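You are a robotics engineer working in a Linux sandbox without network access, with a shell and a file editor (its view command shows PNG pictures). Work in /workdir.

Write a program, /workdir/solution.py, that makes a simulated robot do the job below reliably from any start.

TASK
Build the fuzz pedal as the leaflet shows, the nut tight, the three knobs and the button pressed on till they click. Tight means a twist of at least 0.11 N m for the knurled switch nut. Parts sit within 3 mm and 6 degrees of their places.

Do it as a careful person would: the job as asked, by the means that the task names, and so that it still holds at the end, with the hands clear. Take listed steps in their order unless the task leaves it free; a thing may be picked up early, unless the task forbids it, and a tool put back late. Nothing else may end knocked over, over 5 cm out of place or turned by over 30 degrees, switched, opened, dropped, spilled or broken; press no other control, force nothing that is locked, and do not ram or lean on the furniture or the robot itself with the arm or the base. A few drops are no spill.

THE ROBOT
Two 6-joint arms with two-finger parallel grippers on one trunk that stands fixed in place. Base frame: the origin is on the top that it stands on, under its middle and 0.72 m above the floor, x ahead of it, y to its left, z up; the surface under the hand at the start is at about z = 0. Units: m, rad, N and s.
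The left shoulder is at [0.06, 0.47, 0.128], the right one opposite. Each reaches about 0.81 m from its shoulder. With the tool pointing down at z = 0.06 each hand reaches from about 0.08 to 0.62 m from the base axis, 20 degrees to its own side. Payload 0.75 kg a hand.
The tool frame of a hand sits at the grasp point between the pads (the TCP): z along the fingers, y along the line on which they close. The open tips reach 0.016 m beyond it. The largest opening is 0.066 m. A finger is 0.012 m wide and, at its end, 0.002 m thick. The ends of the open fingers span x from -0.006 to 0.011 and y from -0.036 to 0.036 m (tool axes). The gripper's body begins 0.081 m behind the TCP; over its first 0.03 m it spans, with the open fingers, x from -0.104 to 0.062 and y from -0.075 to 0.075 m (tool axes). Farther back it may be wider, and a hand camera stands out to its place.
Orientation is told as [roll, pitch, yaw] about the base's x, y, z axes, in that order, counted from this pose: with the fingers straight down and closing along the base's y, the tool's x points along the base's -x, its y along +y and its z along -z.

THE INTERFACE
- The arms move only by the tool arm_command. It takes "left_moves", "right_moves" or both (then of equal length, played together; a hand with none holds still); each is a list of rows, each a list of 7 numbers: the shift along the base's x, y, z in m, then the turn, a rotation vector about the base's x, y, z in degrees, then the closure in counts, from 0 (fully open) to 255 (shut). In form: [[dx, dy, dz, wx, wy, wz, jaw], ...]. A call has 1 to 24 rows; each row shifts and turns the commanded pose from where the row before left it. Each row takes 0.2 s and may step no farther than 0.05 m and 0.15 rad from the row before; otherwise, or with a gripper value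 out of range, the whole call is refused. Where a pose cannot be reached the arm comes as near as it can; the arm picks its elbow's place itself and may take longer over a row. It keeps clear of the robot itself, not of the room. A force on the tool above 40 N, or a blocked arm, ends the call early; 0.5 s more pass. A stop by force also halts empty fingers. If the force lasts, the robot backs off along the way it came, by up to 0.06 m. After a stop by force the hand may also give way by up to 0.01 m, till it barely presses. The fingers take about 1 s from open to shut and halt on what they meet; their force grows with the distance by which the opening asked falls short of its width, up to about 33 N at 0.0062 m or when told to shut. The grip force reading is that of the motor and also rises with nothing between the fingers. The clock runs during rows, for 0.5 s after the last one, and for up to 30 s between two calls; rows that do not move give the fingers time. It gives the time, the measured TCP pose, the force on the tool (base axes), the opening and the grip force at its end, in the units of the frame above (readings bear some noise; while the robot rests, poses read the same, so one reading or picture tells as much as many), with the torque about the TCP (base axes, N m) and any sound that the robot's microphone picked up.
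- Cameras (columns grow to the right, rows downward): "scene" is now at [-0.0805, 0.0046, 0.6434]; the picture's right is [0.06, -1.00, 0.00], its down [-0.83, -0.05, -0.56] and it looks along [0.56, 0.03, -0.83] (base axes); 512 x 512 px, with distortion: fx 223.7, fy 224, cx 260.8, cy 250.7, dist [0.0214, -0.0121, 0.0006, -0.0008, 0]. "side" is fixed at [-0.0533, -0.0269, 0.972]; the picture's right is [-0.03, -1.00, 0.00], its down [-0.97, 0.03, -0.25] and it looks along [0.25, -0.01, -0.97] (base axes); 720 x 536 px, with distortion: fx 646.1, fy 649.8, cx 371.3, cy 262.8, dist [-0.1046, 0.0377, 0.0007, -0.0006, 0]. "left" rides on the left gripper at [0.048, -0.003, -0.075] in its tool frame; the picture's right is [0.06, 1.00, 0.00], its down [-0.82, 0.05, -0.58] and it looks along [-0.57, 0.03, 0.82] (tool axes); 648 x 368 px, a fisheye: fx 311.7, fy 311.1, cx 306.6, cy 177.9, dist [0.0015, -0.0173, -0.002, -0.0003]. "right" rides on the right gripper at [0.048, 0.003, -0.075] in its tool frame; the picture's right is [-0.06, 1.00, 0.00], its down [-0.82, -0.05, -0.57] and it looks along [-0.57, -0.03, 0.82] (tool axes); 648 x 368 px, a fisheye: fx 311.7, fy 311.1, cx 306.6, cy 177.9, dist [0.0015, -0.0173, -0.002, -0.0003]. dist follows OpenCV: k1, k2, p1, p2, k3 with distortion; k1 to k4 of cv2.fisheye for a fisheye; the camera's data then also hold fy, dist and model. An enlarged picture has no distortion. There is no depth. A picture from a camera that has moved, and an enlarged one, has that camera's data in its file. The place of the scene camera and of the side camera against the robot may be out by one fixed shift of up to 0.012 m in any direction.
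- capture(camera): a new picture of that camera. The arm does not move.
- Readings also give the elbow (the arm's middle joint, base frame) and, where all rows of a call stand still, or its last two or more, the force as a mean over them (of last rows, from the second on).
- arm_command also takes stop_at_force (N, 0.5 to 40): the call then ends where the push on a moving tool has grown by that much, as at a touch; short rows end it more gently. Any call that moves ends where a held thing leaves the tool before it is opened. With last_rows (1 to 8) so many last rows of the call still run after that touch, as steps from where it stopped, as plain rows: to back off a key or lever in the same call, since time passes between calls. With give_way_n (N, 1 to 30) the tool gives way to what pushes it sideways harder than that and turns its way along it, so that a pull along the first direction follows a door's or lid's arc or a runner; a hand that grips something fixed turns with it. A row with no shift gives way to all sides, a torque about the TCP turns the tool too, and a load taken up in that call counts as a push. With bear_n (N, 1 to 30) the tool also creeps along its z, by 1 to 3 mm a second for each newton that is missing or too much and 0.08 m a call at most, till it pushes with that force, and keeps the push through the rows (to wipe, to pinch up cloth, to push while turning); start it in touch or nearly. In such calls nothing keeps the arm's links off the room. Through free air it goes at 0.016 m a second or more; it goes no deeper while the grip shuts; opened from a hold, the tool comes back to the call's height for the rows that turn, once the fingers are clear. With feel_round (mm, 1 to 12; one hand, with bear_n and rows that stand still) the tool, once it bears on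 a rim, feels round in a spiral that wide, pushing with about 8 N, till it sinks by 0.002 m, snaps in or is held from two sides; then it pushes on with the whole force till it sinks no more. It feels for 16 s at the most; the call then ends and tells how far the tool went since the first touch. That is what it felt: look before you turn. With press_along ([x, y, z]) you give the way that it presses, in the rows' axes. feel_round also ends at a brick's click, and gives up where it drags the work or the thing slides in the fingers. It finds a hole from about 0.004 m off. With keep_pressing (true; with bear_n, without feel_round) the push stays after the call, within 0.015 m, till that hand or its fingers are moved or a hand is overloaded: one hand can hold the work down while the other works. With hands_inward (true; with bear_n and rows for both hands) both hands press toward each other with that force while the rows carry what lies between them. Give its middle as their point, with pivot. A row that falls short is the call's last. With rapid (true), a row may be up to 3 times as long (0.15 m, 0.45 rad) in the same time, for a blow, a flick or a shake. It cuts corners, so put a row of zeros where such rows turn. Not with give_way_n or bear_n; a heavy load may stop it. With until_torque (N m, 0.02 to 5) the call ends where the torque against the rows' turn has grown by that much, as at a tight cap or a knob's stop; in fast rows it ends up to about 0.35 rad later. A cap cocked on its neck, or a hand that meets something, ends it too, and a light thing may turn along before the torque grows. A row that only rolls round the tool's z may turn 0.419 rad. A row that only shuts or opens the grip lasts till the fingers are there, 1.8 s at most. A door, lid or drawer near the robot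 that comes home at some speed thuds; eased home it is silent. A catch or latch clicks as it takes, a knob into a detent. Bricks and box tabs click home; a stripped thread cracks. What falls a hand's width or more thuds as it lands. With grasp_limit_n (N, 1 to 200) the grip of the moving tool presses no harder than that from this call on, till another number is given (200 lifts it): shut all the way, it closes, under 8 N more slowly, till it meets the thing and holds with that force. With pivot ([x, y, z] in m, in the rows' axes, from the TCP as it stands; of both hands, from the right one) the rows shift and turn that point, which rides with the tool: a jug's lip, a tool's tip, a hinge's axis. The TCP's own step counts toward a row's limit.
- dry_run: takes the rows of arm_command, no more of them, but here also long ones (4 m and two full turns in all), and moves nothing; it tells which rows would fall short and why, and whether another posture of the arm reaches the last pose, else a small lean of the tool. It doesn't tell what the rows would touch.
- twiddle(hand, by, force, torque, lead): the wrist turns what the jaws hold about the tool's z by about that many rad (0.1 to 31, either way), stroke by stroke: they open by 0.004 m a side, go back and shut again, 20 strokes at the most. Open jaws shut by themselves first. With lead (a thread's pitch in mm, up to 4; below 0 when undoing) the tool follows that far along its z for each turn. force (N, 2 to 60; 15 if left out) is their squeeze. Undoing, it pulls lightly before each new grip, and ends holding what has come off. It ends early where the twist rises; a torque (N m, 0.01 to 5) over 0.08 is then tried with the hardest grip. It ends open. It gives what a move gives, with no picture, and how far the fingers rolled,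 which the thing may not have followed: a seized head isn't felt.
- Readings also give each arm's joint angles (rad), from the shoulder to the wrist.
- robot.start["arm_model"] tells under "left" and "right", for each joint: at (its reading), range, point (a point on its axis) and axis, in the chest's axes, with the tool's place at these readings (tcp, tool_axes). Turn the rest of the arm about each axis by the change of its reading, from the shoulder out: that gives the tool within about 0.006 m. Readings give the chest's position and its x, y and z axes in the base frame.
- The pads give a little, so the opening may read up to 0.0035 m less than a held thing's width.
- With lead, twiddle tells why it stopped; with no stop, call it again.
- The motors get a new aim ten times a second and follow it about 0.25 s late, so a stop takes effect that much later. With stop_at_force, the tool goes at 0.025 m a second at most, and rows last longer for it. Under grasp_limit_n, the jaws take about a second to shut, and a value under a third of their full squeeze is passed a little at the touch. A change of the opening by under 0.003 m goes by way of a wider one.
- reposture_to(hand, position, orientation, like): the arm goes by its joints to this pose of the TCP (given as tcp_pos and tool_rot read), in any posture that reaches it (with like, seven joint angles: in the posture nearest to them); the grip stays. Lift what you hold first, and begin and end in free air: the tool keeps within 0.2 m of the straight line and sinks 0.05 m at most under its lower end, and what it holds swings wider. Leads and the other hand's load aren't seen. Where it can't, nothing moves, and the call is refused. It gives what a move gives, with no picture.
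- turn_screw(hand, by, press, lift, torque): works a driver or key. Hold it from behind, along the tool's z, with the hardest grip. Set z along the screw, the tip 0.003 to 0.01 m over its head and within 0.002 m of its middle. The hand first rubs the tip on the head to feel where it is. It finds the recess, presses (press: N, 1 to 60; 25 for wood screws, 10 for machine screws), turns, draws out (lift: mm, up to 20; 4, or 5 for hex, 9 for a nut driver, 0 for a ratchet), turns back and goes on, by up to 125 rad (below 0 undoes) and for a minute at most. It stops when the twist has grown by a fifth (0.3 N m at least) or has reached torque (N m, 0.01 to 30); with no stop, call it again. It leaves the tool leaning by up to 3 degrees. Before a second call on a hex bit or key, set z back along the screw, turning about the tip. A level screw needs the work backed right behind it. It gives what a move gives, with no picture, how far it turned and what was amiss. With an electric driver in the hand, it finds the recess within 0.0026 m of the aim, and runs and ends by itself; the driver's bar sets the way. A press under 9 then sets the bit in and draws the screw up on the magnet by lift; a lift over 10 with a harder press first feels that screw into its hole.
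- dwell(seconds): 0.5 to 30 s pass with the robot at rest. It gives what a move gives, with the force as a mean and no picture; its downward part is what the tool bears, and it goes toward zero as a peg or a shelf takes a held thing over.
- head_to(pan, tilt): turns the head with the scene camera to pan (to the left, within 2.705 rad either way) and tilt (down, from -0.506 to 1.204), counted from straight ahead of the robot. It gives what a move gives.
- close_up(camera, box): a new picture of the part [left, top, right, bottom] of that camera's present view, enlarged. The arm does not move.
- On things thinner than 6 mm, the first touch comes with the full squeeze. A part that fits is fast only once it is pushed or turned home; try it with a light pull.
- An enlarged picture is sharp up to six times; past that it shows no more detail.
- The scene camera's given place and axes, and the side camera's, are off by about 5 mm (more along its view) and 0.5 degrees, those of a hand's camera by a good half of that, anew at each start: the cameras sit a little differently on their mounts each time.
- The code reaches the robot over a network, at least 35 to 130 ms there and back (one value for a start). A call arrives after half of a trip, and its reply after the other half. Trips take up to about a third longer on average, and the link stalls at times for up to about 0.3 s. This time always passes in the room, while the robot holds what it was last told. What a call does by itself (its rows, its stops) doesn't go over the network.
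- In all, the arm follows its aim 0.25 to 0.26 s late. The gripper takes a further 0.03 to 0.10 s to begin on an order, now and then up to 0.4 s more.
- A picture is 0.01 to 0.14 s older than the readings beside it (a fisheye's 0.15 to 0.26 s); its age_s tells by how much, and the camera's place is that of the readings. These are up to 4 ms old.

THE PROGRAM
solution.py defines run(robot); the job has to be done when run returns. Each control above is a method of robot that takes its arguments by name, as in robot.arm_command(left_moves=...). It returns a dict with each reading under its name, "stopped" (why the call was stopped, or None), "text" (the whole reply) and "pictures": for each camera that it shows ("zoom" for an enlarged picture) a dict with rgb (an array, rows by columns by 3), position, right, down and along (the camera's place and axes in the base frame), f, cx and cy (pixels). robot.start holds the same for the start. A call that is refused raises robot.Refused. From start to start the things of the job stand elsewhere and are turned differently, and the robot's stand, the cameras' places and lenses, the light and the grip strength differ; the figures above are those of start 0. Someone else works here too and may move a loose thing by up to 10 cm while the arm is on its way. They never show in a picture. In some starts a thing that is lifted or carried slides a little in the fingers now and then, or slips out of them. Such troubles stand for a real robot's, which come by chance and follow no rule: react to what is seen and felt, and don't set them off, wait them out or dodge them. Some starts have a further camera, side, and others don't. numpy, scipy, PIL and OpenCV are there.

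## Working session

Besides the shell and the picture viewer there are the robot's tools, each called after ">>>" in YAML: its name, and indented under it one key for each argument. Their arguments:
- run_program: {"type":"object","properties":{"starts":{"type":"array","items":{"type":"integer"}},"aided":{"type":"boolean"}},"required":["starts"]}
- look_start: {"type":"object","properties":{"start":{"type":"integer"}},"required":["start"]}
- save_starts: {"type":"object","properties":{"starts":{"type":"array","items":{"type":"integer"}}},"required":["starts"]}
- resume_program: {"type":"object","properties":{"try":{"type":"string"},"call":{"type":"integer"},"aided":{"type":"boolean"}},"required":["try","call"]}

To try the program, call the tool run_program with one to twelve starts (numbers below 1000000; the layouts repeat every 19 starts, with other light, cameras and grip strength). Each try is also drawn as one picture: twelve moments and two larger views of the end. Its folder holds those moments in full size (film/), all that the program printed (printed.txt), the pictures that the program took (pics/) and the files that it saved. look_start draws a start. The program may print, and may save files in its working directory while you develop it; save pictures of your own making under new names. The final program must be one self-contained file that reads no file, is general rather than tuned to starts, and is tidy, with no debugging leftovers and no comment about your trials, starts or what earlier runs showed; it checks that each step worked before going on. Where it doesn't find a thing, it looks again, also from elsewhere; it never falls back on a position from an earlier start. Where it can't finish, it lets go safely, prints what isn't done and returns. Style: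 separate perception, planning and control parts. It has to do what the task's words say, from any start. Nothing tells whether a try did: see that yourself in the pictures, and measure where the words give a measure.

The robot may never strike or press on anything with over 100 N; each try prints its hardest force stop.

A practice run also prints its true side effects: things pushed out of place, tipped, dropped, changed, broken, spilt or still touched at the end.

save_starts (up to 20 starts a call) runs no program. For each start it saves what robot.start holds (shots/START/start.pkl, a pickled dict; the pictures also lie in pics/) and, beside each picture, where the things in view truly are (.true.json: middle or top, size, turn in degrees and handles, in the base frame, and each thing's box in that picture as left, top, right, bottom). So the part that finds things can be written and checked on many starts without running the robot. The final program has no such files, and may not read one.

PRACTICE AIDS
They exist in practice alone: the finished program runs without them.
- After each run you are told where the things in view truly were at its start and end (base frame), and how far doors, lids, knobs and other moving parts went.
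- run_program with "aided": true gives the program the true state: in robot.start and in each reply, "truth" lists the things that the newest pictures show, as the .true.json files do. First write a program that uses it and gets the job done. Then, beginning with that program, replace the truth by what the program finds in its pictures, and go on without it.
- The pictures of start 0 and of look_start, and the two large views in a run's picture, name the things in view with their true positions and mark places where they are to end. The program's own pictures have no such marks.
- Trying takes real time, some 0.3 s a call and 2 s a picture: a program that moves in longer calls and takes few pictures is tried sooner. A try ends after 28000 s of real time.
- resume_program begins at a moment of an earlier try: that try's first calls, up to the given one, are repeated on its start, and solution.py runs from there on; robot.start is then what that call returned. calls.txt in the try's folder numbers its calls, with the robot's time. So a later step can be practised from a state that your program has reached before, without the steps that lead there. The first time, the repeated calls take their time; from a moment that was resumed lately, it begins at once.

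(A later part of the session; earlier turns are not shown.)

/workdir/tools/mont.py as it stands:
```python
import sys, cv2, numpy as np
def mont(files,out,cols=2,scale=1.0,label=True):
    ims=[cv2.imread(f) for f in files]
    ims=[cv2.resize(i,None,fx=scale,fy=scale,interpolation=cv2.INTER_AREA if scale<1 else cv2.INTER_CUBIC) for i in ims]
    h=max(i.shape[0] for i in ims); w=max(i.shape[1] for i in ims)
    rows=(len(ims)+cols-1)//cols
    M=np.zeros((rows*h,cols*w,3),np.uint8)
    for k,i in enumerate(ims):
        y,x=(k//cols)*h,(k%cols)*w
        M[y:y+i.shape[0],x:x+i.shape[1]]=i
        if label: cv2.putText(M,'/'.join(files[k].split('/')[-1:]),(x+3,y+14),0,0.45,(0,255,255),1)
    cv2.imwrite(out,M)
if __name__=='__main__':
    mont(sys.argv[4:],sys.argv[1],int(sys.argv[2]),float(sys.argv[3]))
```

View /workdir/v/a.png

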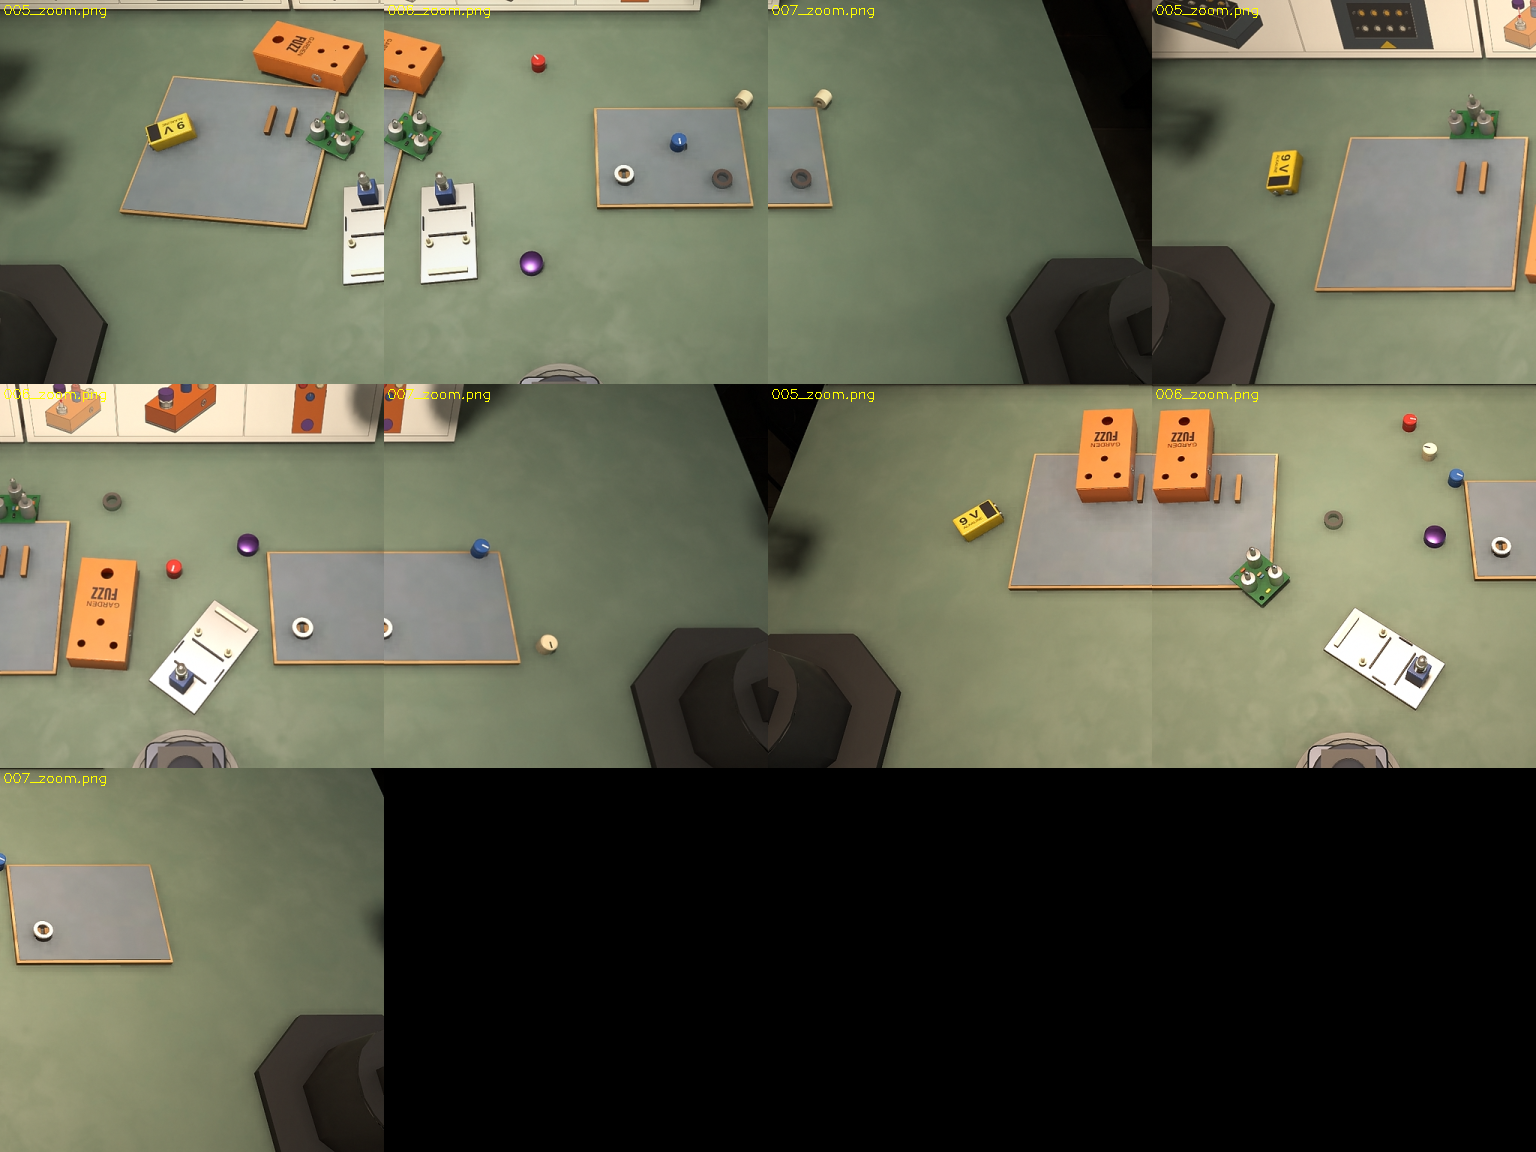

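```bash
cd /workdir; cat > tools/dev.py <<'EOF'
"""Throw-away helpers for exploration runs."""
import numpy as np, pickle, cv2, time
from scipy.spatial.transform import Rotation as Rot
R0=np.diag([-1.,1,-1])
def rpy(r): return Rot.from_euler('xyz',r).as_matrix()@R0
def Rv(v): return Rot.from_rotvec(v).as_matrix()
def Lg(R): return Rot.from_matrix(R).as_rotvec()
def down(yaw,pitch=0,roll=0): return Rv([0,0,np.radians(yaw)])@Rv([0,np.radians(pitch),0])@Rv([np.radians(roll),0,0])@R0
def project(c,P):
    P=np.atleast_2d(P); X=(P-c['position'])@np.array([c['right'],c['down'],c['along']]).T
    fy=c.get('fy',c['f']); m=c.get('model')
    if m=='fisheye':
        r=np.hypot(X[:,0],X[:,1]); th=np.arctan2(r,X[:,2]); k=c['dist']
        s=th*(1+k[0]*th**2+k[1]*th**4+k[2]*th**6+k[3]*th**8)/np.maximum(r,1e-9)
        return np.c_[c['f']*X[:,0]*s+c['cx'],fy*X[:,1]*s+c['cy']]
    x,y=X[:,0]/X[:,2],X[:,1]/X[:,2]
    if m=='radial':
        k=c['dist']; r2=x*x+y*y; d=1+k[0]*r2+k[1]*r2*r2+k[4]*r2**3
        x,y=x*d+2*k[2]*x*y+k[3]*(r2+2*x*x),y*d+k[2]*(r2+2*y*y)+2*k[3]*x*y
    return np.c_[c['f']*x+c['cx'],fy*y+c['cy']]
class Dev:
    def __init__(s,robot):
        s.r=robot; s.st=robot.start; s.jaw={'left':0,'right':0}; s.log=[]; s.truth={}; s.note(robot.start)
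    def note(s,r):
        for t in r.get('truth') or []:
            if isinstance(t,dict): s.truth[t['name']]=t
    def pose(s,h): return np.array(s.st[h+'_tcp_pos']),rpy(s.st[h+'_tool_rot'])
    def cmd(s,h,rows,**kw):
        for i in range(0,len(rows),24):
            s.st=s.r.arm_command(**{h+'_moves':[list(map(float,x)) for x in rows[i:i+24]]},**kw)
            if s.st['stopped']: print('STOP',s.st['stopped']); break
        return s.st
    def rel(s,h,d,w=(0,0,0),step=0.03,hold=0,**kw):
        d=np.array(d,float); w=np.array(w,float)
        n=int(max(1,np.ceil(np.linalg.norm(d)/step),np.ceil(np.linalg.norm(w)/0.14)))
        return s.cmd(h,[[*(d/n),*np.degrees(w/n),s.jaw[h]]]*n+[[0]*6+[s.jaw[h]]]*hold,**kw)
    def go(s,h,p,R=None,it=1,**kw):
        for _ in range(it):
            p0,Rc=s.pose(h)
            s.rel(h,np.array(p)-p0,Lg(R@Rc.T) if R is not None else (0,0,0),**kw)
    def grip(s,h,j,**kw):
        s.jaw[h]=j; return s.cmd(h,[[0]*6+[j]],**kw)
    def park(s):
        st=s.st
        def rows_to(d,n): return [[*(np.array(d)/n),0,0,0,0]]*n
        dl=np.array([0.24,0.47,0.26])-st['left_tcp_pos']; dr=np.array([0.24,-0.47,0.26])-st['right_tcp_pos']
        ul=np.array([0.06,0.47,0])-np.array(st['left_tcp_pos'])*[1,1,0]; ul*=0.08/np.linalg.norm(ul)
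        ur=np.array([0.06,-0.47,0])-np.array(st['right_tcp_pos'])*[1,1,0]; ur*=0.12/np.linalg.norm(ur)
        s.st=s.r.arm_command(left_moves=rows_to(ul,4)+rows_to(dl-ul,12), right_moves=rows_to(ur,4)+rows_to(dr-ur,12))
    def shot(s,cam,box=None,tag=''):
        r=s.r.capture(camera=cam) if box is None else s.r.close_up(camera=cam,box=[int(round(b)) for b in box])
        p=list(r['pictures'].values())[0]; s.note(r)
        s.log.append(dict(cam=cam,tag=tag,box=box,pic=p,st={k:v for k,v in s.st.items() if k not in('pictures','text','truth')},truth=r.get('truth')))
        return p
    def save(s): pickle.dump(dict(log=s.log,model=s.r.start.get('arm_model')),open('log.pkl','wb'))
    def show(s,h,tag=''):
        st=s.st; print(tag,st['t'],st[h+'_tcp_pos'],st[h+'_tool_rot'],'F',st[h+'_force'],'T',st[h+'_torque'],'w',st[h+'_gripper_width'],st[h+'_finger_force'],st['stopped'])
EOF
cat > solution.py <<'EOF'
import sys; sys.path.insert(0,'/workdir/tools')
from dev import *
def run(robot):
    d=Dev(robot); print(type(robot.start['truth']), str(robot.start['truth'])[:400])
    t=time.time(); d.park(); print('park',time.time()-t, d.st['t'])
    h='right'
    d.go(h,[0.19,-0.03,0.15],down(0)); d.show(h); d.go(h,[0.19,-0.03,0.08],down(0),it=2); d.show(h)
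    c=d.shot(h); p=d.shot(h,[150,60,470,240]); print({k:v for k,v in p.items() if k!='rgb'},p['rgb'].shape,{k:v for k,v in c.items() if k!='rgb'})
    p=d.shot(h,[400,100,560,260]); print({k:v for k,v in p.items() if k!='rgb'},p['rgb'].shape)
    p=d.shot(h,[0,0,648,368]); print({k:v for k,v in p.items() if k!='rgb'},p['rgb'].shape)
    d.grip(h,255); d.show(h); d.shot(h); d.shot(h,[250,90,370,200])
    d.grip(h,128); d.show(h); d.shot(h);
    # small steps
    for ax in range(3):
        for sgn in (1,-1):
            out=[]
            for k in range(8):
                p0=d.pose(h)[0]; v=np.zeros(3); v[ax]=0.0005*sgn; d.rel(h,v); out.append(np.round((d.pose(h)[0]-p0)*1000,1).tolist())
            print(ax,sgn,out)
    t=time.time(); r=robot.dwell(seconds=5); print('dwell',time.time()-t); d.st=r; d.show(h)
    d.save()
EOF
```

```text
(no output)
```

>>> run_program:
  starts: [0]
  aided: true

```text
start 0: the program ran to its end; ended at 57 s after 62 calls; force stops 0; side effects: none; picture: runs/004_start0/film.png
truly, at the start (base frame, m): pedal base middle [0.178, -0.026, 0.029], turned 69.0 degrees; block battery middle [0.26, 0.122, 0.014], turned -4.0 degrees; circuit board middle [0.121, 0.114, 0.022], turned 174.0 degrees; pedal shell middle [0.087, 0.259, 0.02], turned -113.0 degrees; nylon washer middle [0.16, -0.12, 0.017], turned -90.0 degrees; knurled switch nut middle [0.361, -0.065, 0.004], turned 97.0 degrees; footswitch button middle [0.076, 0.042, 0.006], turned 155.0 degrees; blue pedal knob middle [0.132, -0.16, 0.016], turned 103.0 degrees; red pedal knob middle [0.101, -0.262, 0.008], turned -121.0 degrees; cream pedal knob middle [0.358, 0.025, 0.008], turned -82.0 degrees; boom microphone middle [0.38, -0.17, 0.287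], turned 90.0 degrees; pedal leaflet middle [0.504, -0.02, 0.133], turned -90.0 degrees; knob board middle [0.19, -0.175, 0.008], turned -90.0 degrees; case board middle [0.205, 0.23, 0.008], turned -90.0 degrees
truly, at the end (base frame, m): pedal base middle [0.178, -0.026, 0.029], turned 69.0 degrees; block battery middle [0.26, 0.122, 0.014], turned -4.0 degrees; circuit board middle [0.121, 0.114, 0.022], turned 174.0 degrees; pedal shell middle [0.087, 0.259, 0.02], turned -113.0 degrees; nylon washer middle [0.16, -0.12, 0.017], turned -90.0 degrees; knurled switch nut middle [0.361, -0.065, 0.004], turned 97.0 degrees; footswitch button middle [0.076, 0.042, 0.006], turned 155.0 degrees; blue pedal knob middle [0.132, -0.16, 0.016], turned 103.0 degrees; red pedal knob middle [0.101, -0.262, 0.008], turned -121.0 degrees; cream pedal knob middle [0.358, 0.025, 0.008], turned -82.0 degrees; knob board middle [0.19, -0.175, 0.008], turned -90.0 degrees; case board middle [0.205, 0.23, 0.008], turned -90.0 degrees; pedal leaflet middle [0.504, -0.02, 0.133], turned -90.0 degrees; pickup leaflet middle [0.504, 0.405, 0.133], turned -90.0 degrees; boom microphone middle [0.38, -0.17, 0.287], turned 90.0 degrees
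T [0.34, -0.03, 0.01] w 0.066 0.1 None
 9.6 [0.19, -0.0293, 0.0783] [0.0, -0.005, -0.002] F [1.1, 2.6, 4.7] T [-0.37, 0.02, 0.03] w 0.066 0.0 None
{'position': array([ 0.1414, -0.0255,  0.1528]), 'right': array([6.070e-02, 9.981e-01, 6.000e-04]), 'down': array([ 0.8136, -0.0498,  0.5792]), 'along': array([ 0.5783, -0.0348, -0.8152]), 'f': 541.2, 'cx': 315.4, 'cy': 383.4, 'age_s': 0.209} (648, 648, 3) {'position': array([ 0.1414, -0.0255,  0.1528]), 'right': array([6.070e-02, 9.981e-01, 6.000e-04]), 'down': array([ 0.8136, -0.0498,  0.5792]), 'along': array([ 0.5783, -0.0348, -0.8152]), 'f': 311.7, 'cx': 306.6, 'cy': 177.9, 'fy': 311.1, 'dist': array([ 0.0015, -0.0173, -0.002 , -0.0003]), 'model': 'fisheye', 'age_s': 0.185}
{'position': array([ 0.1414, -0.0256,  0.1528]), 'right': array([6.070e-02, 9.981e-01, 5.000e-04]), 'down': array([ 0.8136, -0.0498,  0.5792]), 'along': array([ 0.5782, -0.0348, -0.8152]), 'f': 807.6, 'cx': -249.5, 'cy': 315.9, 'age_s': 0.196} (648, 648, 3)
{'position': array([ 0.1414, -0.0256,  0.1527]), 'right': array([6.070e-02, 9.981e-01, 5.000e-04]), 'down': array([ 0.8136, -0.0497,  0.5792]), 'along': array([ 0.5782, -0.0349, -0.8152]), 'f': 151.1, 'cx': 323.8, 'cy': 323.8, 'age_s': 0.197} (648, 648, 3)
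 11.7 [0.1892, -0.0304, 0.0756] [0.0, -0.002, -0.005] F [-1.9, -4.9, 0.3] T [0.4, 0.0, -0.01] w 0.0001 23.1 None
 13.1 [0.1885, -0.0299, 0.0754] [0.0, 0.002, -0.007] F [1.0, 4.7, 2.8] T [-0.27, -0.07, 0.02] w 0.033 0.1 None
0 1 [[-0.1, -0.1, -0.1], [0.0, 0.0, -0.1], [0.1, -0.1, -0.1], [0.8, -0.4, -0.2], [0.1, 0.0, -0.1], [0.1, 0.0, 0.0], [0.1, 0.0, 0.0], [0.0, -0.1, -0.1]]
0 -1 [[0.1, 0.0, 0.0], [0.0, 0.0, -0.1], [0.0, 0.0, 0.0], [0.1, 0.0, -0.1], [0.0, 0.0, 0.0], [-0.1, 0.0, 0.0], [0.0, 0.0, -0.1], [-0.7, 0.1, 0.0]]
1 1 [[0.1, -0.2, -0.1], [-0.1, 0.0, 0.0], [0.0, 0.1, 0.0], [-0.3, 0.2, 0.0], [0.0, 0.2, 0.2], [0.0, 0.4, 0.2], [0.1, 0.5, 0.0], [0.1, 0.1, -0.4]]
1 -1 [[0.0, 0.1, 0.0], [0.0, 0.1, 0.1], [0.0, 0.1, 0.0], [0.0, 0.0, 0.0], [0.0, 0.0, -0.1], [0.0, -0.1, -0.1], [-0.4, -0.6, -0.8], [0.0, -0.1, -0.1]]
2 1 [[0.0, -0.1, -0.1], [-0.1, -0.1, 0.0], [0.0, -0.1, -0.1], [0.0, 0.0, 0.1], [0.0, -0.1, 0.0], [-0.1, -0.4, 0.0], [-0.1, -0.4, 0.0], [0.0, 0.0, 0.2]]
2 -1 [[0.0, 0.0, 0.1], [0.0, 0.0, 0.0], [0.0, 0.0, 0.1], [0.0, 0.0, 0.0], [0.0, 0.1, 0.0], [0.0, 0.0, 0.0], [0.1, 0.2, 0.0], [0.0, 0.1, -0.1]]
dwell 2.296443223953247
 57.0 [0.1882, -0.0307, 0.0732] [-0.004, 0.002, -0.005] F [1.4, 3.5, 1.2] T [-0.23, 0.09, -0.01] w 0.033 0.0 None
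```

```bash
cd /workdir; R=$(ls -d runs/* | tail -1); cat $R/printed.txt; ls $R/pics | grep png; python3 tools/mont.py v/a.png 2 1 $(ls $R/pics/*.png | grep -v 000_)
```

```text
<class 'list'> [{'name': 'pedal base', 'centre': [0.178, -0.026, 0.029], 'size': [0.058, 0.112, 0.058], 'yaw': 69.0, 'tilt': 0, 'foot_top_z': [0.0, 0.058]}, {'name': 'block battery', 'centre': [0.26, 0.122, 0.014], 'size': [0.048, 0.026, 0.017], 'yaw': -4.0, 'tilt': 23, 'foot_top_z': [0.0, 0.027]}, {'name': 'circuit board', 'centre': [0.121, 0.114, 0.022], 'size': [0.049, 0.044, 0.034], 'yaw': 174.0, 'tilt': 14,
park 1.8934175968170166 3.9
 7.7 [0.1896, -0.0344, 0.1435] [-0.016, 0.005, 0.002] F [-3.5, -13.4, -4.1] T [0.34, -0.03, 0.01] w 0.066 0.1 None
 9.6 [0.19, -0.0293, 0.0783] [0.0, -0.005, -0.002] F [1.1, 2.6, 4.7] T [-0.37, 0.02, 0.03] w 0.066 0.0 None
{'position': array([ 0.1414, -0.0255,  0.1528]), 'right': array([6.070e-02, 9.981e-01, 6.000e-04]), 'down': array([ 0.8136, -0.0498,  0.5792]), 'along': array([ 0.5783, -0.0348, -0.8152]), 'f': 541.2, 'cx': 315.4, 'cy': 383.4, 'age_s': 0.209} (648, 648, 3) {'position': array([ 0.1414, -0.0255,  0.1528]), 'right': array([6.070e-02, 9.981e-01, 6.000e-04]), 'down': array([ 0.8136, -0.0498,  0.5792]), 'along': array([ 0.5783, -0.0348, -0.8152]), 'f': 311.7, 'cx': 306.6, 'cy': 177.9, 'fy': 311.1, 'dist': array([ 0.0015, -0.0173, -0.002 , -0.0003]), 'model': 'fisheye', 'age_s': 0.185}
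{'position': array([ 0.1414, -0.0256,  0.1528]), 'right': array([6.070e-02, 9.981e-01, 5.000e-04]), 'down': array([ 0.8136, -0.0498,  0.5792]), 'along': array([ 0.5782, -0.0348, -0.8152]), 'f': 807.6, 'cx': -249.5, 'cy': 315.9, 'age_s': 0.196} (648, 648, 3)
{'position': array([ 0.1414, -0.0256,  0.1527]), 'right': array([6.070e-02, 9.981e-01, 5.000e-04]), 'down': array([ 0.8136, -0.0497,  0.5792]), 'along': array([ 0.5782, -0.0349, -0.8152]), 'f': 151.1, 'cx': 323.8, 'cy': 323.8, 'age_s': 0.197} (648, 648, 3)
 11.7 [0.1892, -0.0304, 0.0756] [0.0, -0.002, -0.005] F [-1.9, -4.9, 0.3] T [0.4, 0.0, -0.01] w 0.0001 23.1 None
 13.1 [0.1885, -0.0299, 0.0754] [0.0, 0.002, -0.007] F [1.0, 4.7, 2.8] T [-0.27, -0.07, 0.02] w 0.033 0.1 None
0 1 [[-0.1, -0.1, -0.1], [0.0, 0.0, -0.1], [0.1, -0.1, -0.1], [0.8, -0.4, -0.2], [0.1, 0.0, -0.1], [0.1, 0.0, 0.0], [0.1, 0.0, 0.0], [0.0, -0.1, -0.1]]
0 -1 [[0.1, 0.0, 0.0], [0.0, 0.0, -0.1], [0.0, 0.0, 0.0], [0.1, 0.0, -0.1], [0.0, 0.0, 0.0], [-0.1, 0.0, 0.0], [0.0, 0.0, -0.1], [-0.7, 0.1, 0.0]]
1 1 [[0.1, -0.2, -0.1], [-0.1, 0.0, 0.0], [0.0, 0.1, 0.0], [-0.3, 0.2, 0.0], [0.0, 0.2, 0.2], [0.0, 0.4, 0.2], [0.1, 0.5, 0.0], [0.1, 0.1, -0.4]]
1 -1 [[0.0, 0.1, 0.0], [0.0, 0.1, 0.1], [0.0, 0.1, 0.0], [0.0, 0.0, 0.0], [0.0, 0.0, -0.1], [0.0, -0.1, -0.1], [-0.4, -0.6, -0.8], [0.0, -0.1, -0.1]]
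2 1 [[0.0, -0.1, -0.1], [-0.1, -0.1, 0.0], [0.0, -0.1, -0.1], [0.0, 0.0, 0.1], [0.0, -0.1, 0.0], [-0.1, -0.4, 0.0], [-0.1, -0.4, 0.0], [0.0, 0.0, 0.2]]
2 -1 [[0.0, 0.0, 0.1], [0.0, 0.0, 0.0], [0.0, 0.0, 0.1], [0.0, 0.0, 0.0], [0.0, 0.1, 0.0], [0.0, 0.0, 0.0], [0.1, 0.2, 0.0], [0.0, 0.1, -0.1]]
dwell 2.296443223953247
 57.0 [0.1882, -0.0307, 0.0732] [-0.004, 0.002, -0.005] F [1.4, 3.5, 1.2] T [-0.23, 0.09, -0.01] w 0.033 0.0 None
000_left.png
000_right.png
000_scene.png
000_side.png
006_right.png
007_zoom.png
008_zoom.png
009_zoom.png
011_right.png
012_zoom.png
015_right.png
```

View /workdir/v/a.png

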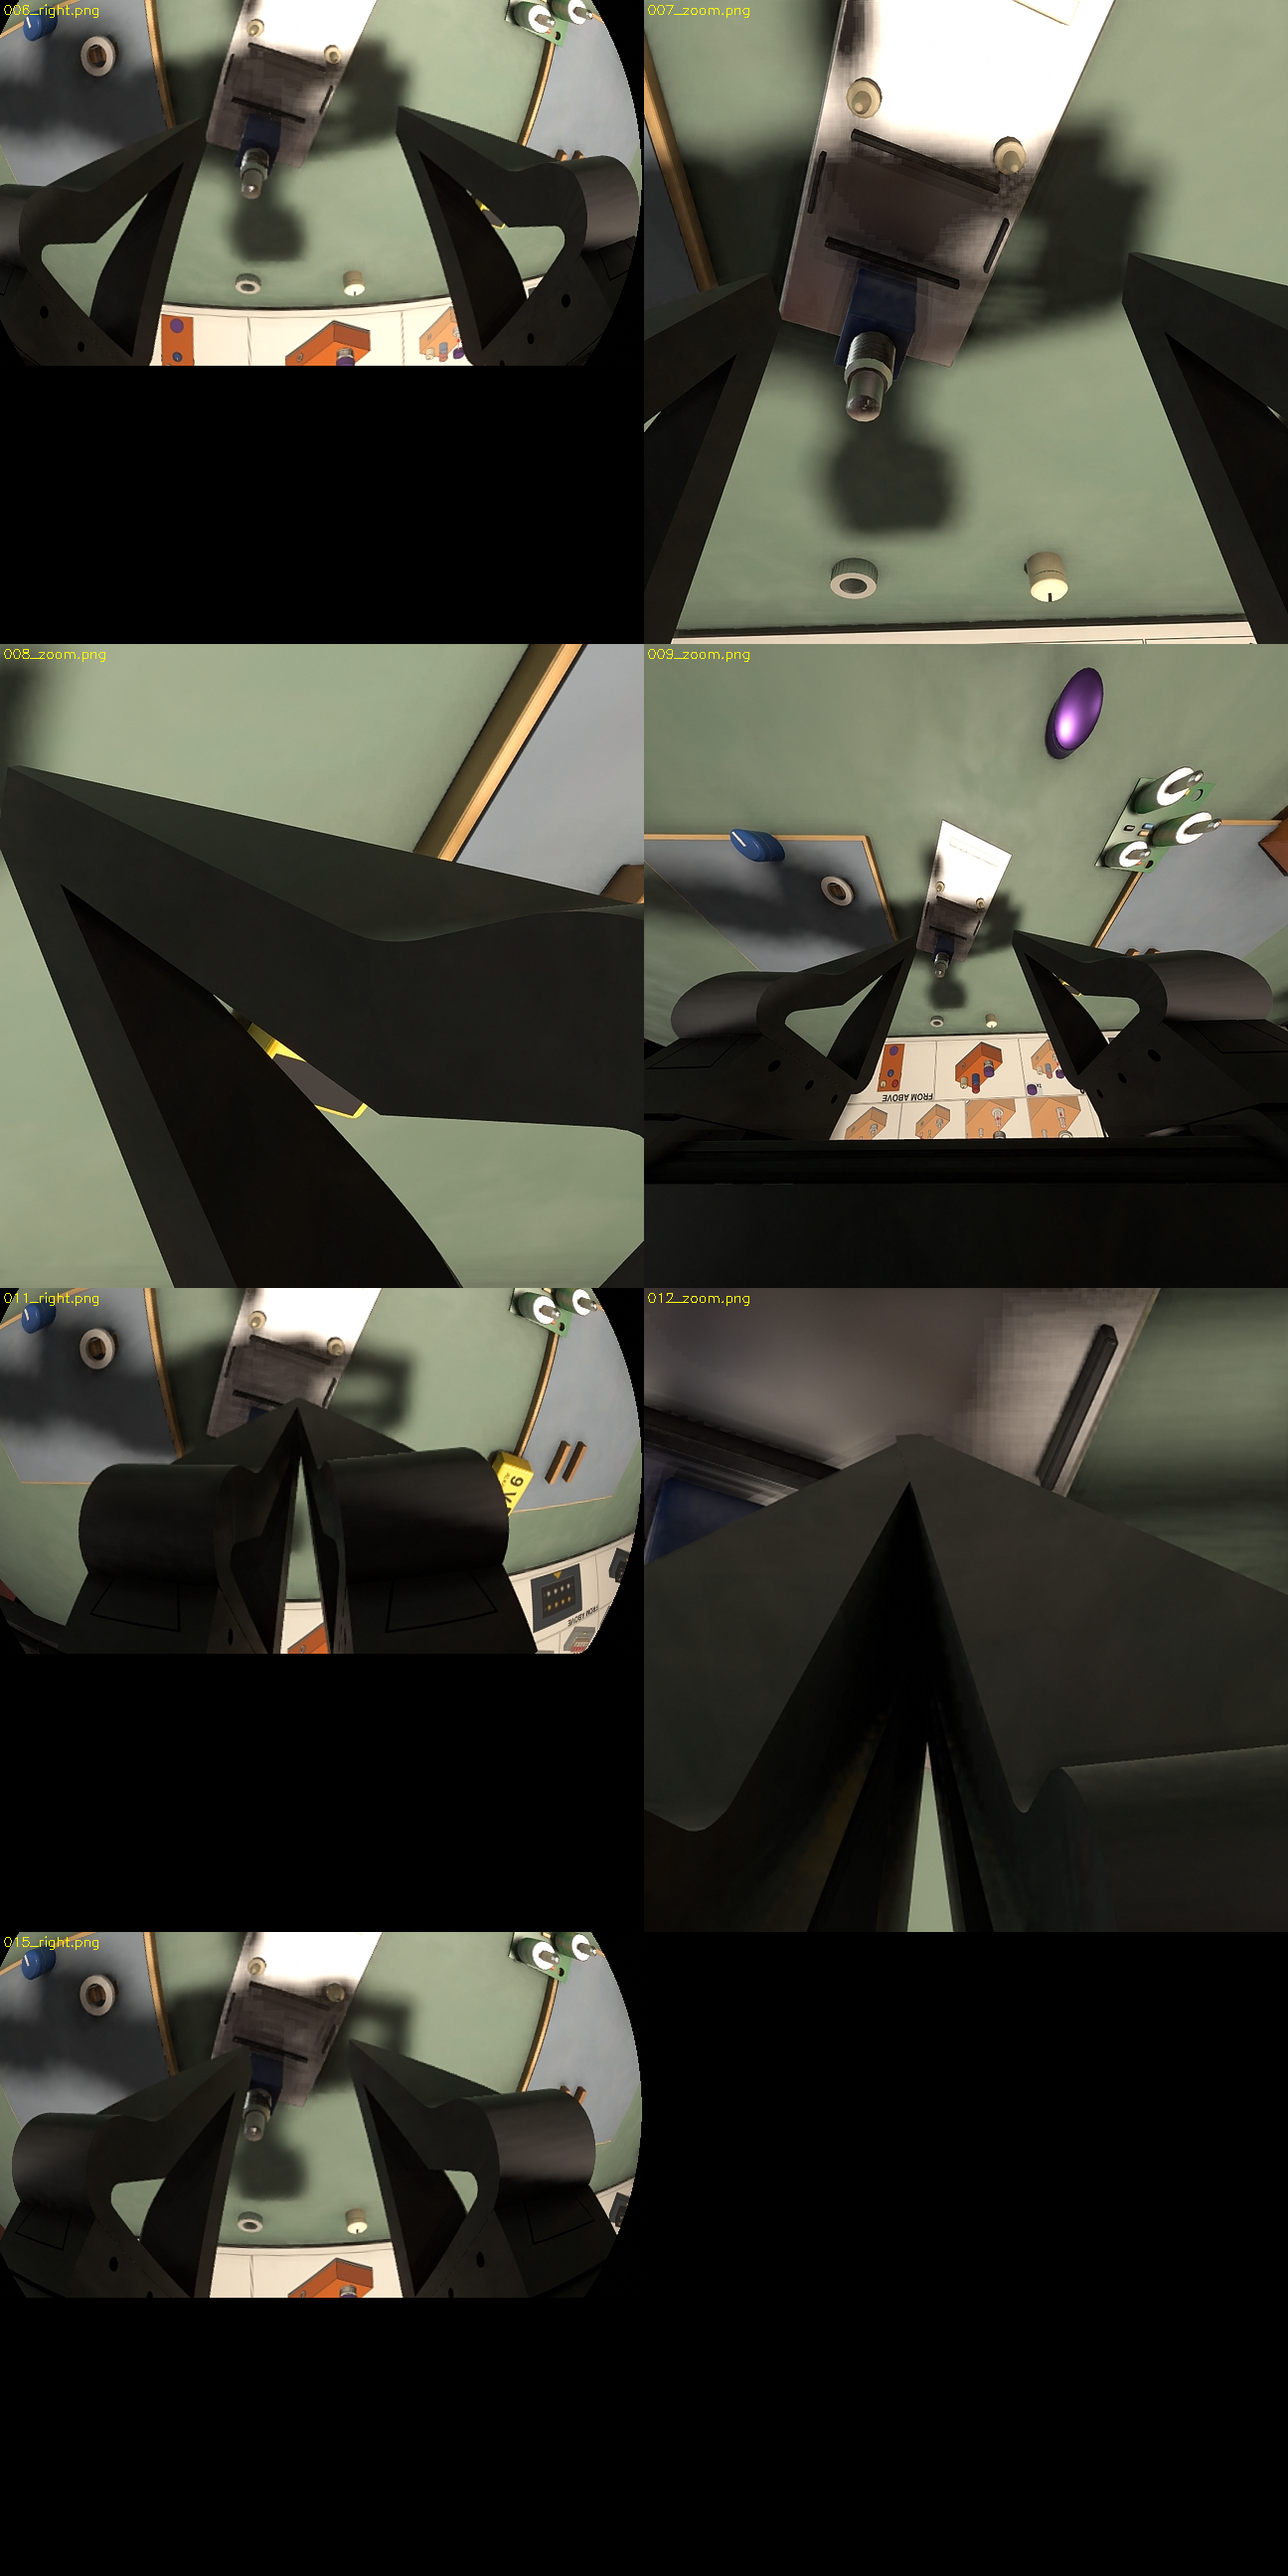

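```bash
cd /workdir; cat >> tools/dev.py <<'EOF'
    def zoom_at(s,h,P,half,tag=''):
        """Zoom of a hand camera centred on world point P, half = half width in px of the raw picture."""
        if not hasattr(s,'mount'):
            s.mount={}
            for k in('left','right'):
                c=s.r.start['pictures'][k]; p=np.array(s.r.start[k+'_tcp_pos']); R=rpy(s.r.start[k+'_tool_rot'])
                s.mount[k]=(c,R.T@(c['position']-p),[R.T@c[a] for a in('right','down','along')])
        c,o,ax=s.mount[h]; p,R=s.pose(h); c=dict(c,position=p+R@o,right=R@ax[0],down=R@ax[1],along=R@ax[2])
        u,v=project(c,np.array(P))[0]
        hv=min(half,v,367-v) 
        return s.shot(h,[max(u-half,0),v-hv,min(u+half,647),v+hv],tag)
    def view(s,h,P,yaw,dist,half,tag,pitch=0,lift=0.0):
        """Put the camera so that P lies a little above the finger tips in the picture."""
        R=down(yaw,pitch); dirn=np.array([-0.30,0,0.954]); p=np.array(P)-R@(np.array([0.048,0,-0.075])+dirn*dist)
        p0,R1=s.pose(h); s.go(h,[p0[0],p0[1],max(p0[2],p[2],0.10)]); s.go(h,[p[0],p[1],max(p[2],0.10)],R); s.go(h,p,R,hold=3); s.rel(h,[0,0,0],hold=2)
        s.show(h,tag); return s.zoom_at(h,P,half,tag)
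EOF
cat > solution.py <<'EOF'
import sys; sys.path.insert(0,'/workdir/tools')
from dev import *
def run(robot):
    d=Dev(robot); d.park(); T={k:np.array(v['centre']) for k,v in d.truth.items()}
    h='right'
    for yaw in (-21,24,69,114,159):
        d.view(h,T['pedal base']-[0,0,0.01],yaw,0.17,130,'base')
    d.view(h,T['pedal base']-[0,0,0.01],69,0.19,120,'base',pitch=-45)
    d.view(h,T['pedal base']-[0,0,0.01],20,0.19,120,'base',pitch=-45)
    for n,tag in (('nylon washer','washer'),('blue pedal knob','blue'),('red pedal knob','red')):
        d.view(h,T[n],20,0.125,55,tag); d.view(h,T[n],60,0.14,55,tag,pitch=-40)
    d.go(h,[0.2,-0.15,0.12],down(0)); 
    d.view(h,T['knurled switch nut'],-70,0.125,55,'nut'); d.view(h,T['knurled switch nut'],-20,0.14,55,'nut',pitch=-40)
    d.go(h,[0.24,-0.2,0.12],down(0)); d.go(h,[0.24,-0.47,0.2],down(0))
    h='left'
    for yaw in (-23,-68,-113,-158): d.view(h,T['pedal shell'],yaw,0.17,130,'shell')
    d.view(h,T['pedal shell'],-113,0.19,120,'shell',pitch=-35)
    for yaw in (-130,-70,0): d.view(h,T['circuit board'],yaw,0.15,85,'board')
    d.view(h,T['circuit board'],-90,0.16,85,'board',pitch=-40)
    d.view(h,T['footswitch button'],-110,0.125,55,'button'); d.view(h,T['footswitch button'],-110,0.15,55,'button',pitch=-40)
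    for yaw in (-150,-90,0): d.view(h,T['block battery'],yaw,0.14,85,'battery')
    d.view(h,T['block battery'],-150,0.15,85,'battery',pitch=-35)
    d.view(h,T['cream pedal knob'],-90,0.125,55,'cream')
    d.save()
EOF
```

```text
(no output)
```

>>> run_program:
  starts: [0]
  aided: true

```text
start 0: the program ran to its end; ended at 194 s after 159 calls; force stops 1, the hardest at 49 N; side effects: none; picture: runs/005_start0/film.png
truly, at the start (base frame, m): pedal base middle [0.178, -0.026, 0.029], turned 69.0 degrees; block battery middle [0.26, 0.122, 0.014], turned -4.0 degrees; circuit board middle [0.121, 0.114, 0.022], turned 174.0 degrees; pedal shell middle [0.087, 0.259, 0.02], turned -113.0 degrees; nylon washer middle [0.16, -0.12, 0.017], turned -90.0 degrees; knurled switch nut middle [0.361, -0.065, 0.004], turned 97.0 degrees; footswitch button middle [0.076, 0.042, 0.006], turned 155.0 degrees; blue pedal knob middle [0.132, -0.16, 0.016], turned 103.0 degrees; red pedal knob middle [0.101, -0.262, 0.008], turned -121.0 degrees; cream pedal knob middle [0.358, 0.025, 0.008], turned -82.0 degrees; boom microphone middle [0.38, -0.17, 0.287], turned 90.0 degrees; pedal leaflet middle [0.504, -0.02, 0.133], turned -90.0 degrees; knob board middle [0.19, -0.175, 0.008], turned -90.0 degrees; case board middle [0.205, 0.23, 0.008], turned -90.0 degrees
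truly, at the end (base frame, m): 
 None
blue 67.7 [0.1153, -0.1882, 0.0684] [0.007, -0.712, 1.047] F [-0.5, 0.1, 5.3] T [-0.13, -0.08, -0.26] w 0.066 0.0 None
red 73.7 [0.1106, -0.2561, 0.0565] [0.007, -0.007, 0.348] F [0.2, 0.8, 5.2] T [-0.33, 0.05, 0.03] w 0.066 0.0 None
red 79.2 [0.0865, -0.2904, 0.0717] [0.0, -0.705, 1.051] F [-0.1, -1.6, 6.2] T [-0.22, -0.15, -0.28] w 0.066 0.0 None
nut 87.7 [0.3736, -0.0781, 0.0551] [0.005, -0.003, -1.229] F [1.4, 2.1, 4.7] T [-0.29, 0.19, -0.04] w 0.066 0.0 None
nut 93.7 [0.3317, -0.0557, 0.0663] [0.033, -0.7, -0.365] F [0.7, 2.7, 4.2] T [-0.25, 0.09, -0.26] w 0.066 0.1 None
shell 104.5 [0.0838, 0.2599, 0.1062] [0.002, -0.005, -0.405] F [0.5, 3.8, -0.9] T [0.32, -0.04, -0.06] w 0.0662 0.1 None
shell 109.8 [0.0864, 0.2611, 0.1071] [0.002, 0.003, -1.189] F [1.7, -1.9, -1.2] T [0.06, 0.11, 0.04] w 0.0662 0.1 None
shell 115.2 [0.0881, 0.2615, 0.1075] [-0.002, 0.002, -1.976] F [0.9, -6.4, -1.1] T [0.0, 0.11, 0.04] w 0.0662 0.1 None
shell 120.4 [0.0907, 0.2608, 0.1066] [-0.004, -0.004, -2.758] F [-0.5, 4.4, -1.1] T [-0.31, 0.09, 0.03] w 0.0662 0.2 None
shell 126.2 [0.1133, 0.3221, 0.1027] [0.008, -0.613, -1.972] F [-1.0, -2.2, 2.3] T [-0.02, -0.25, 0.17] w 0.0662 0.1 None
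board 131.9 [0.1196, 0.1097, 0.0928] [0.003, -0.003, -2.272] F [-0.2, 1.1, 3.7] T [0.32, 0.14, 0.02] w 0.0662 0.0 None
board 137.6 [0.1218, 0.1085, 0.0955] [0.0, -0.007, -1.222] F [0.6, -5.3, 2.5] T [0.32, 0.04, 0.0] w 0.0662 0.1 None
board 143.4 [0.1239, 0.112, 0.0937] [-0.003, 0.0, 0.002] F [1.3, -9.3, 0.6] T [0.34, -0.09, -0.04] w 0.0662 0.0 None
board 150.2 [0.123, 0.1641, 0.0865] [0.005, -0.71, -1.571] F [2.2, 1.2, 4.5] T [0.19, 0.18, -0.24] w 0.0662 0.1 None
button 155.1 [0.0737, 0.0301, 0.061] [0.003, -0.006, -1.925] F [0.2, 0.1, 3.7] T [0.19, 0.13, 0.02] w 0.0662 0.2 None
button 161.0 [0.091, 0.0799, 0.067] [0.009, -0.716, -1.925] F [1.3, 0.0, 3.7] T [0.09, 0.16, -0.29] w 0.0662 0.1 None
battery 167.0 [0.2577, 0.118, 0.077] [0.002, 0.007, -2.62] F [0.3, -0.3, 4.2] T [0.24, 0.25, 0.01] w 0.0662 0.1 None
battery 172.7 [0.2604, 0.1143, 0.0832] [0.014, -0.023, -1.562] F [0.5, -2.5, 2.9] T [0.32, 0.06, -0.01] w 0.0662 0.0 None
battery 179.4 [0.2671, 0.1202, 0.0816] [-0.01, -0.016, 0.009] F [1.2, -1.7, 3.5] T [0.35, 0.1, -0.02] w 0.0662 0.0 None
battery 187.4 [0.2932, 0.1399, 0.0754] [0.002, -0.603, -2.62] F [1.2, -0.5, 4.1] T [0.23, 0.18, -0.16] w 0.0662 0.2 None
cream 193.5 [0.3587, 0.0144, 0.0542] [0.009, 0.009, -1.571] F [-6.0, 11.1, -1.8] T [-0.16, -0.32, -0.05] w 0.0662 0.1 None
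```

```bash
cd /workdir; R=$(ls -d runs/* | tail -1); grep -c . $R/printed.txt; grep STOP $R/printed.txt; python3 tools/mont.py v/a.png 8 0.3 $(ls $R/pics/*.png | grep -v 000_)
```

```text
32
STOP stopped in row 2 (right hand): the force on the tool passed its limit at 49 N (the readings are from after the stop) (hand on the robot's body); the commanded pose is now the measured one
```

View /workdir/v/a.png

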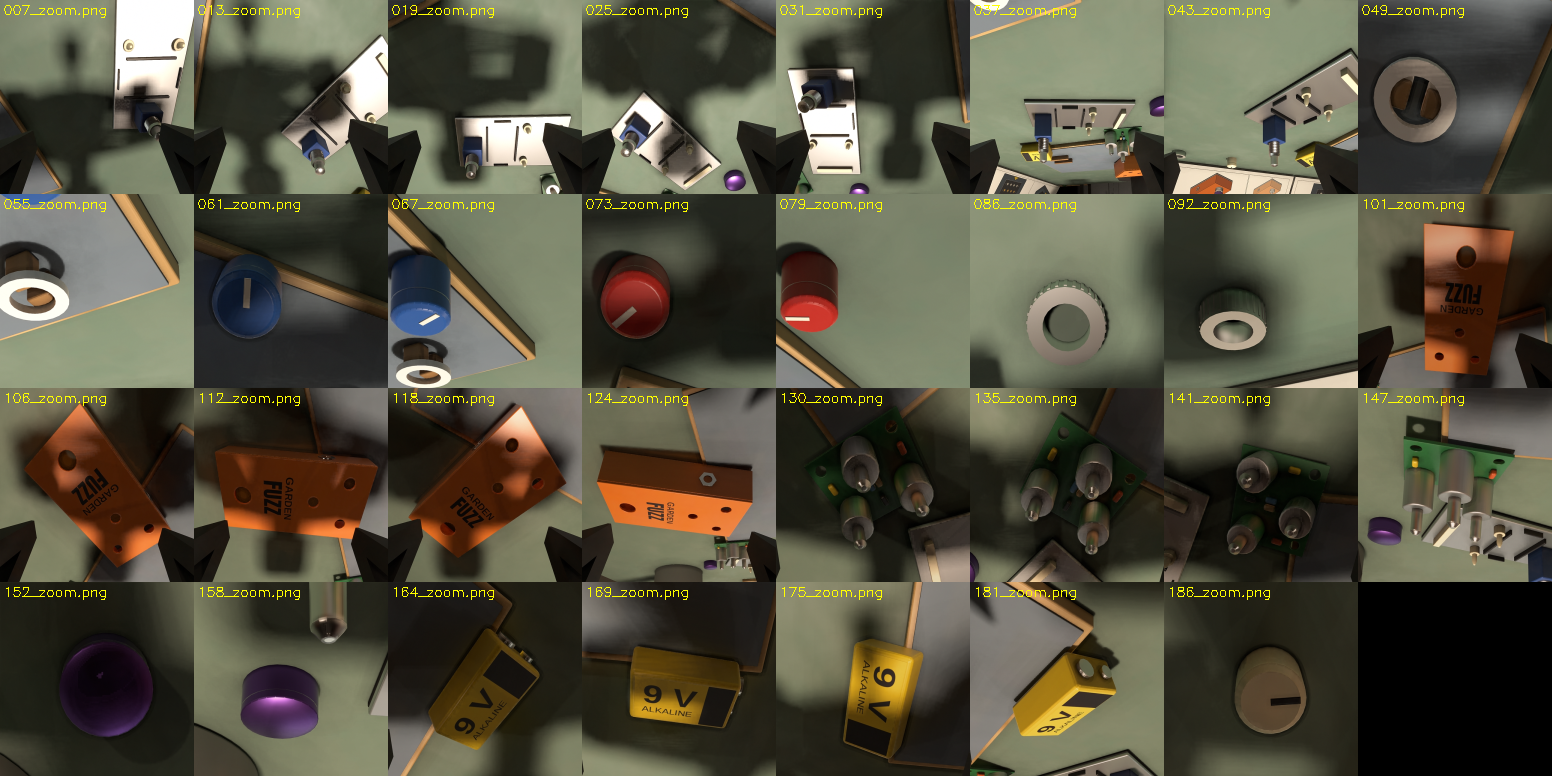

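```bash
cd /workdir; R=runs/005_start0; grep -B1 -A1 STOP $R/printed.txt | cut -c1-150; python3 - <<'EOF'
import cv2,numpy as np
P='/workdir/runs/005_start0/pics/'
def g(n,box=None,gam=0.7,s=1):
    i=cv2.imread(P+n+'_zoom.png')
    if box: i=i[box[1]:box[3],box[0]:box[2]]
    i=(255*(i/255.)**gam).astype(np.uint8)
    return cv2.resize(i,(512,512),interpolation=cv2.INTER_CUBIC)
cv2.imwrite('/workdir/v/a.png',np.vstack([np.hstack([g('037',(150,200,590,640)),g('147'),g('181',(100,120,600,620))]),np.hstack([g('055',(0,100,400,500)),g('067',(0,150,400,550)),g('158',(100,180,480,560))])]))
EOF
```

```text
base 38.8 [0.1478, -0.1024, 0.0938] [-0.014, -0.801, 1.22] F [-2.5, 0.9, 2.1] T [-0.15, -0.1, -0.32] w 0.066 0.1 None
STOP stopped in row 2 (right hand): the force on the tool passed its limit at 49 N (the readings are from after the stop) (hand on the robot's body); 
base 44.0 [0.1058, -0.0595, 0.1043] [-0.049, -0.799, 0.389] F [1.5, -2.9, 1.5] T [0.69, 0.49, 0.96] w 0.066 0.0 None
```

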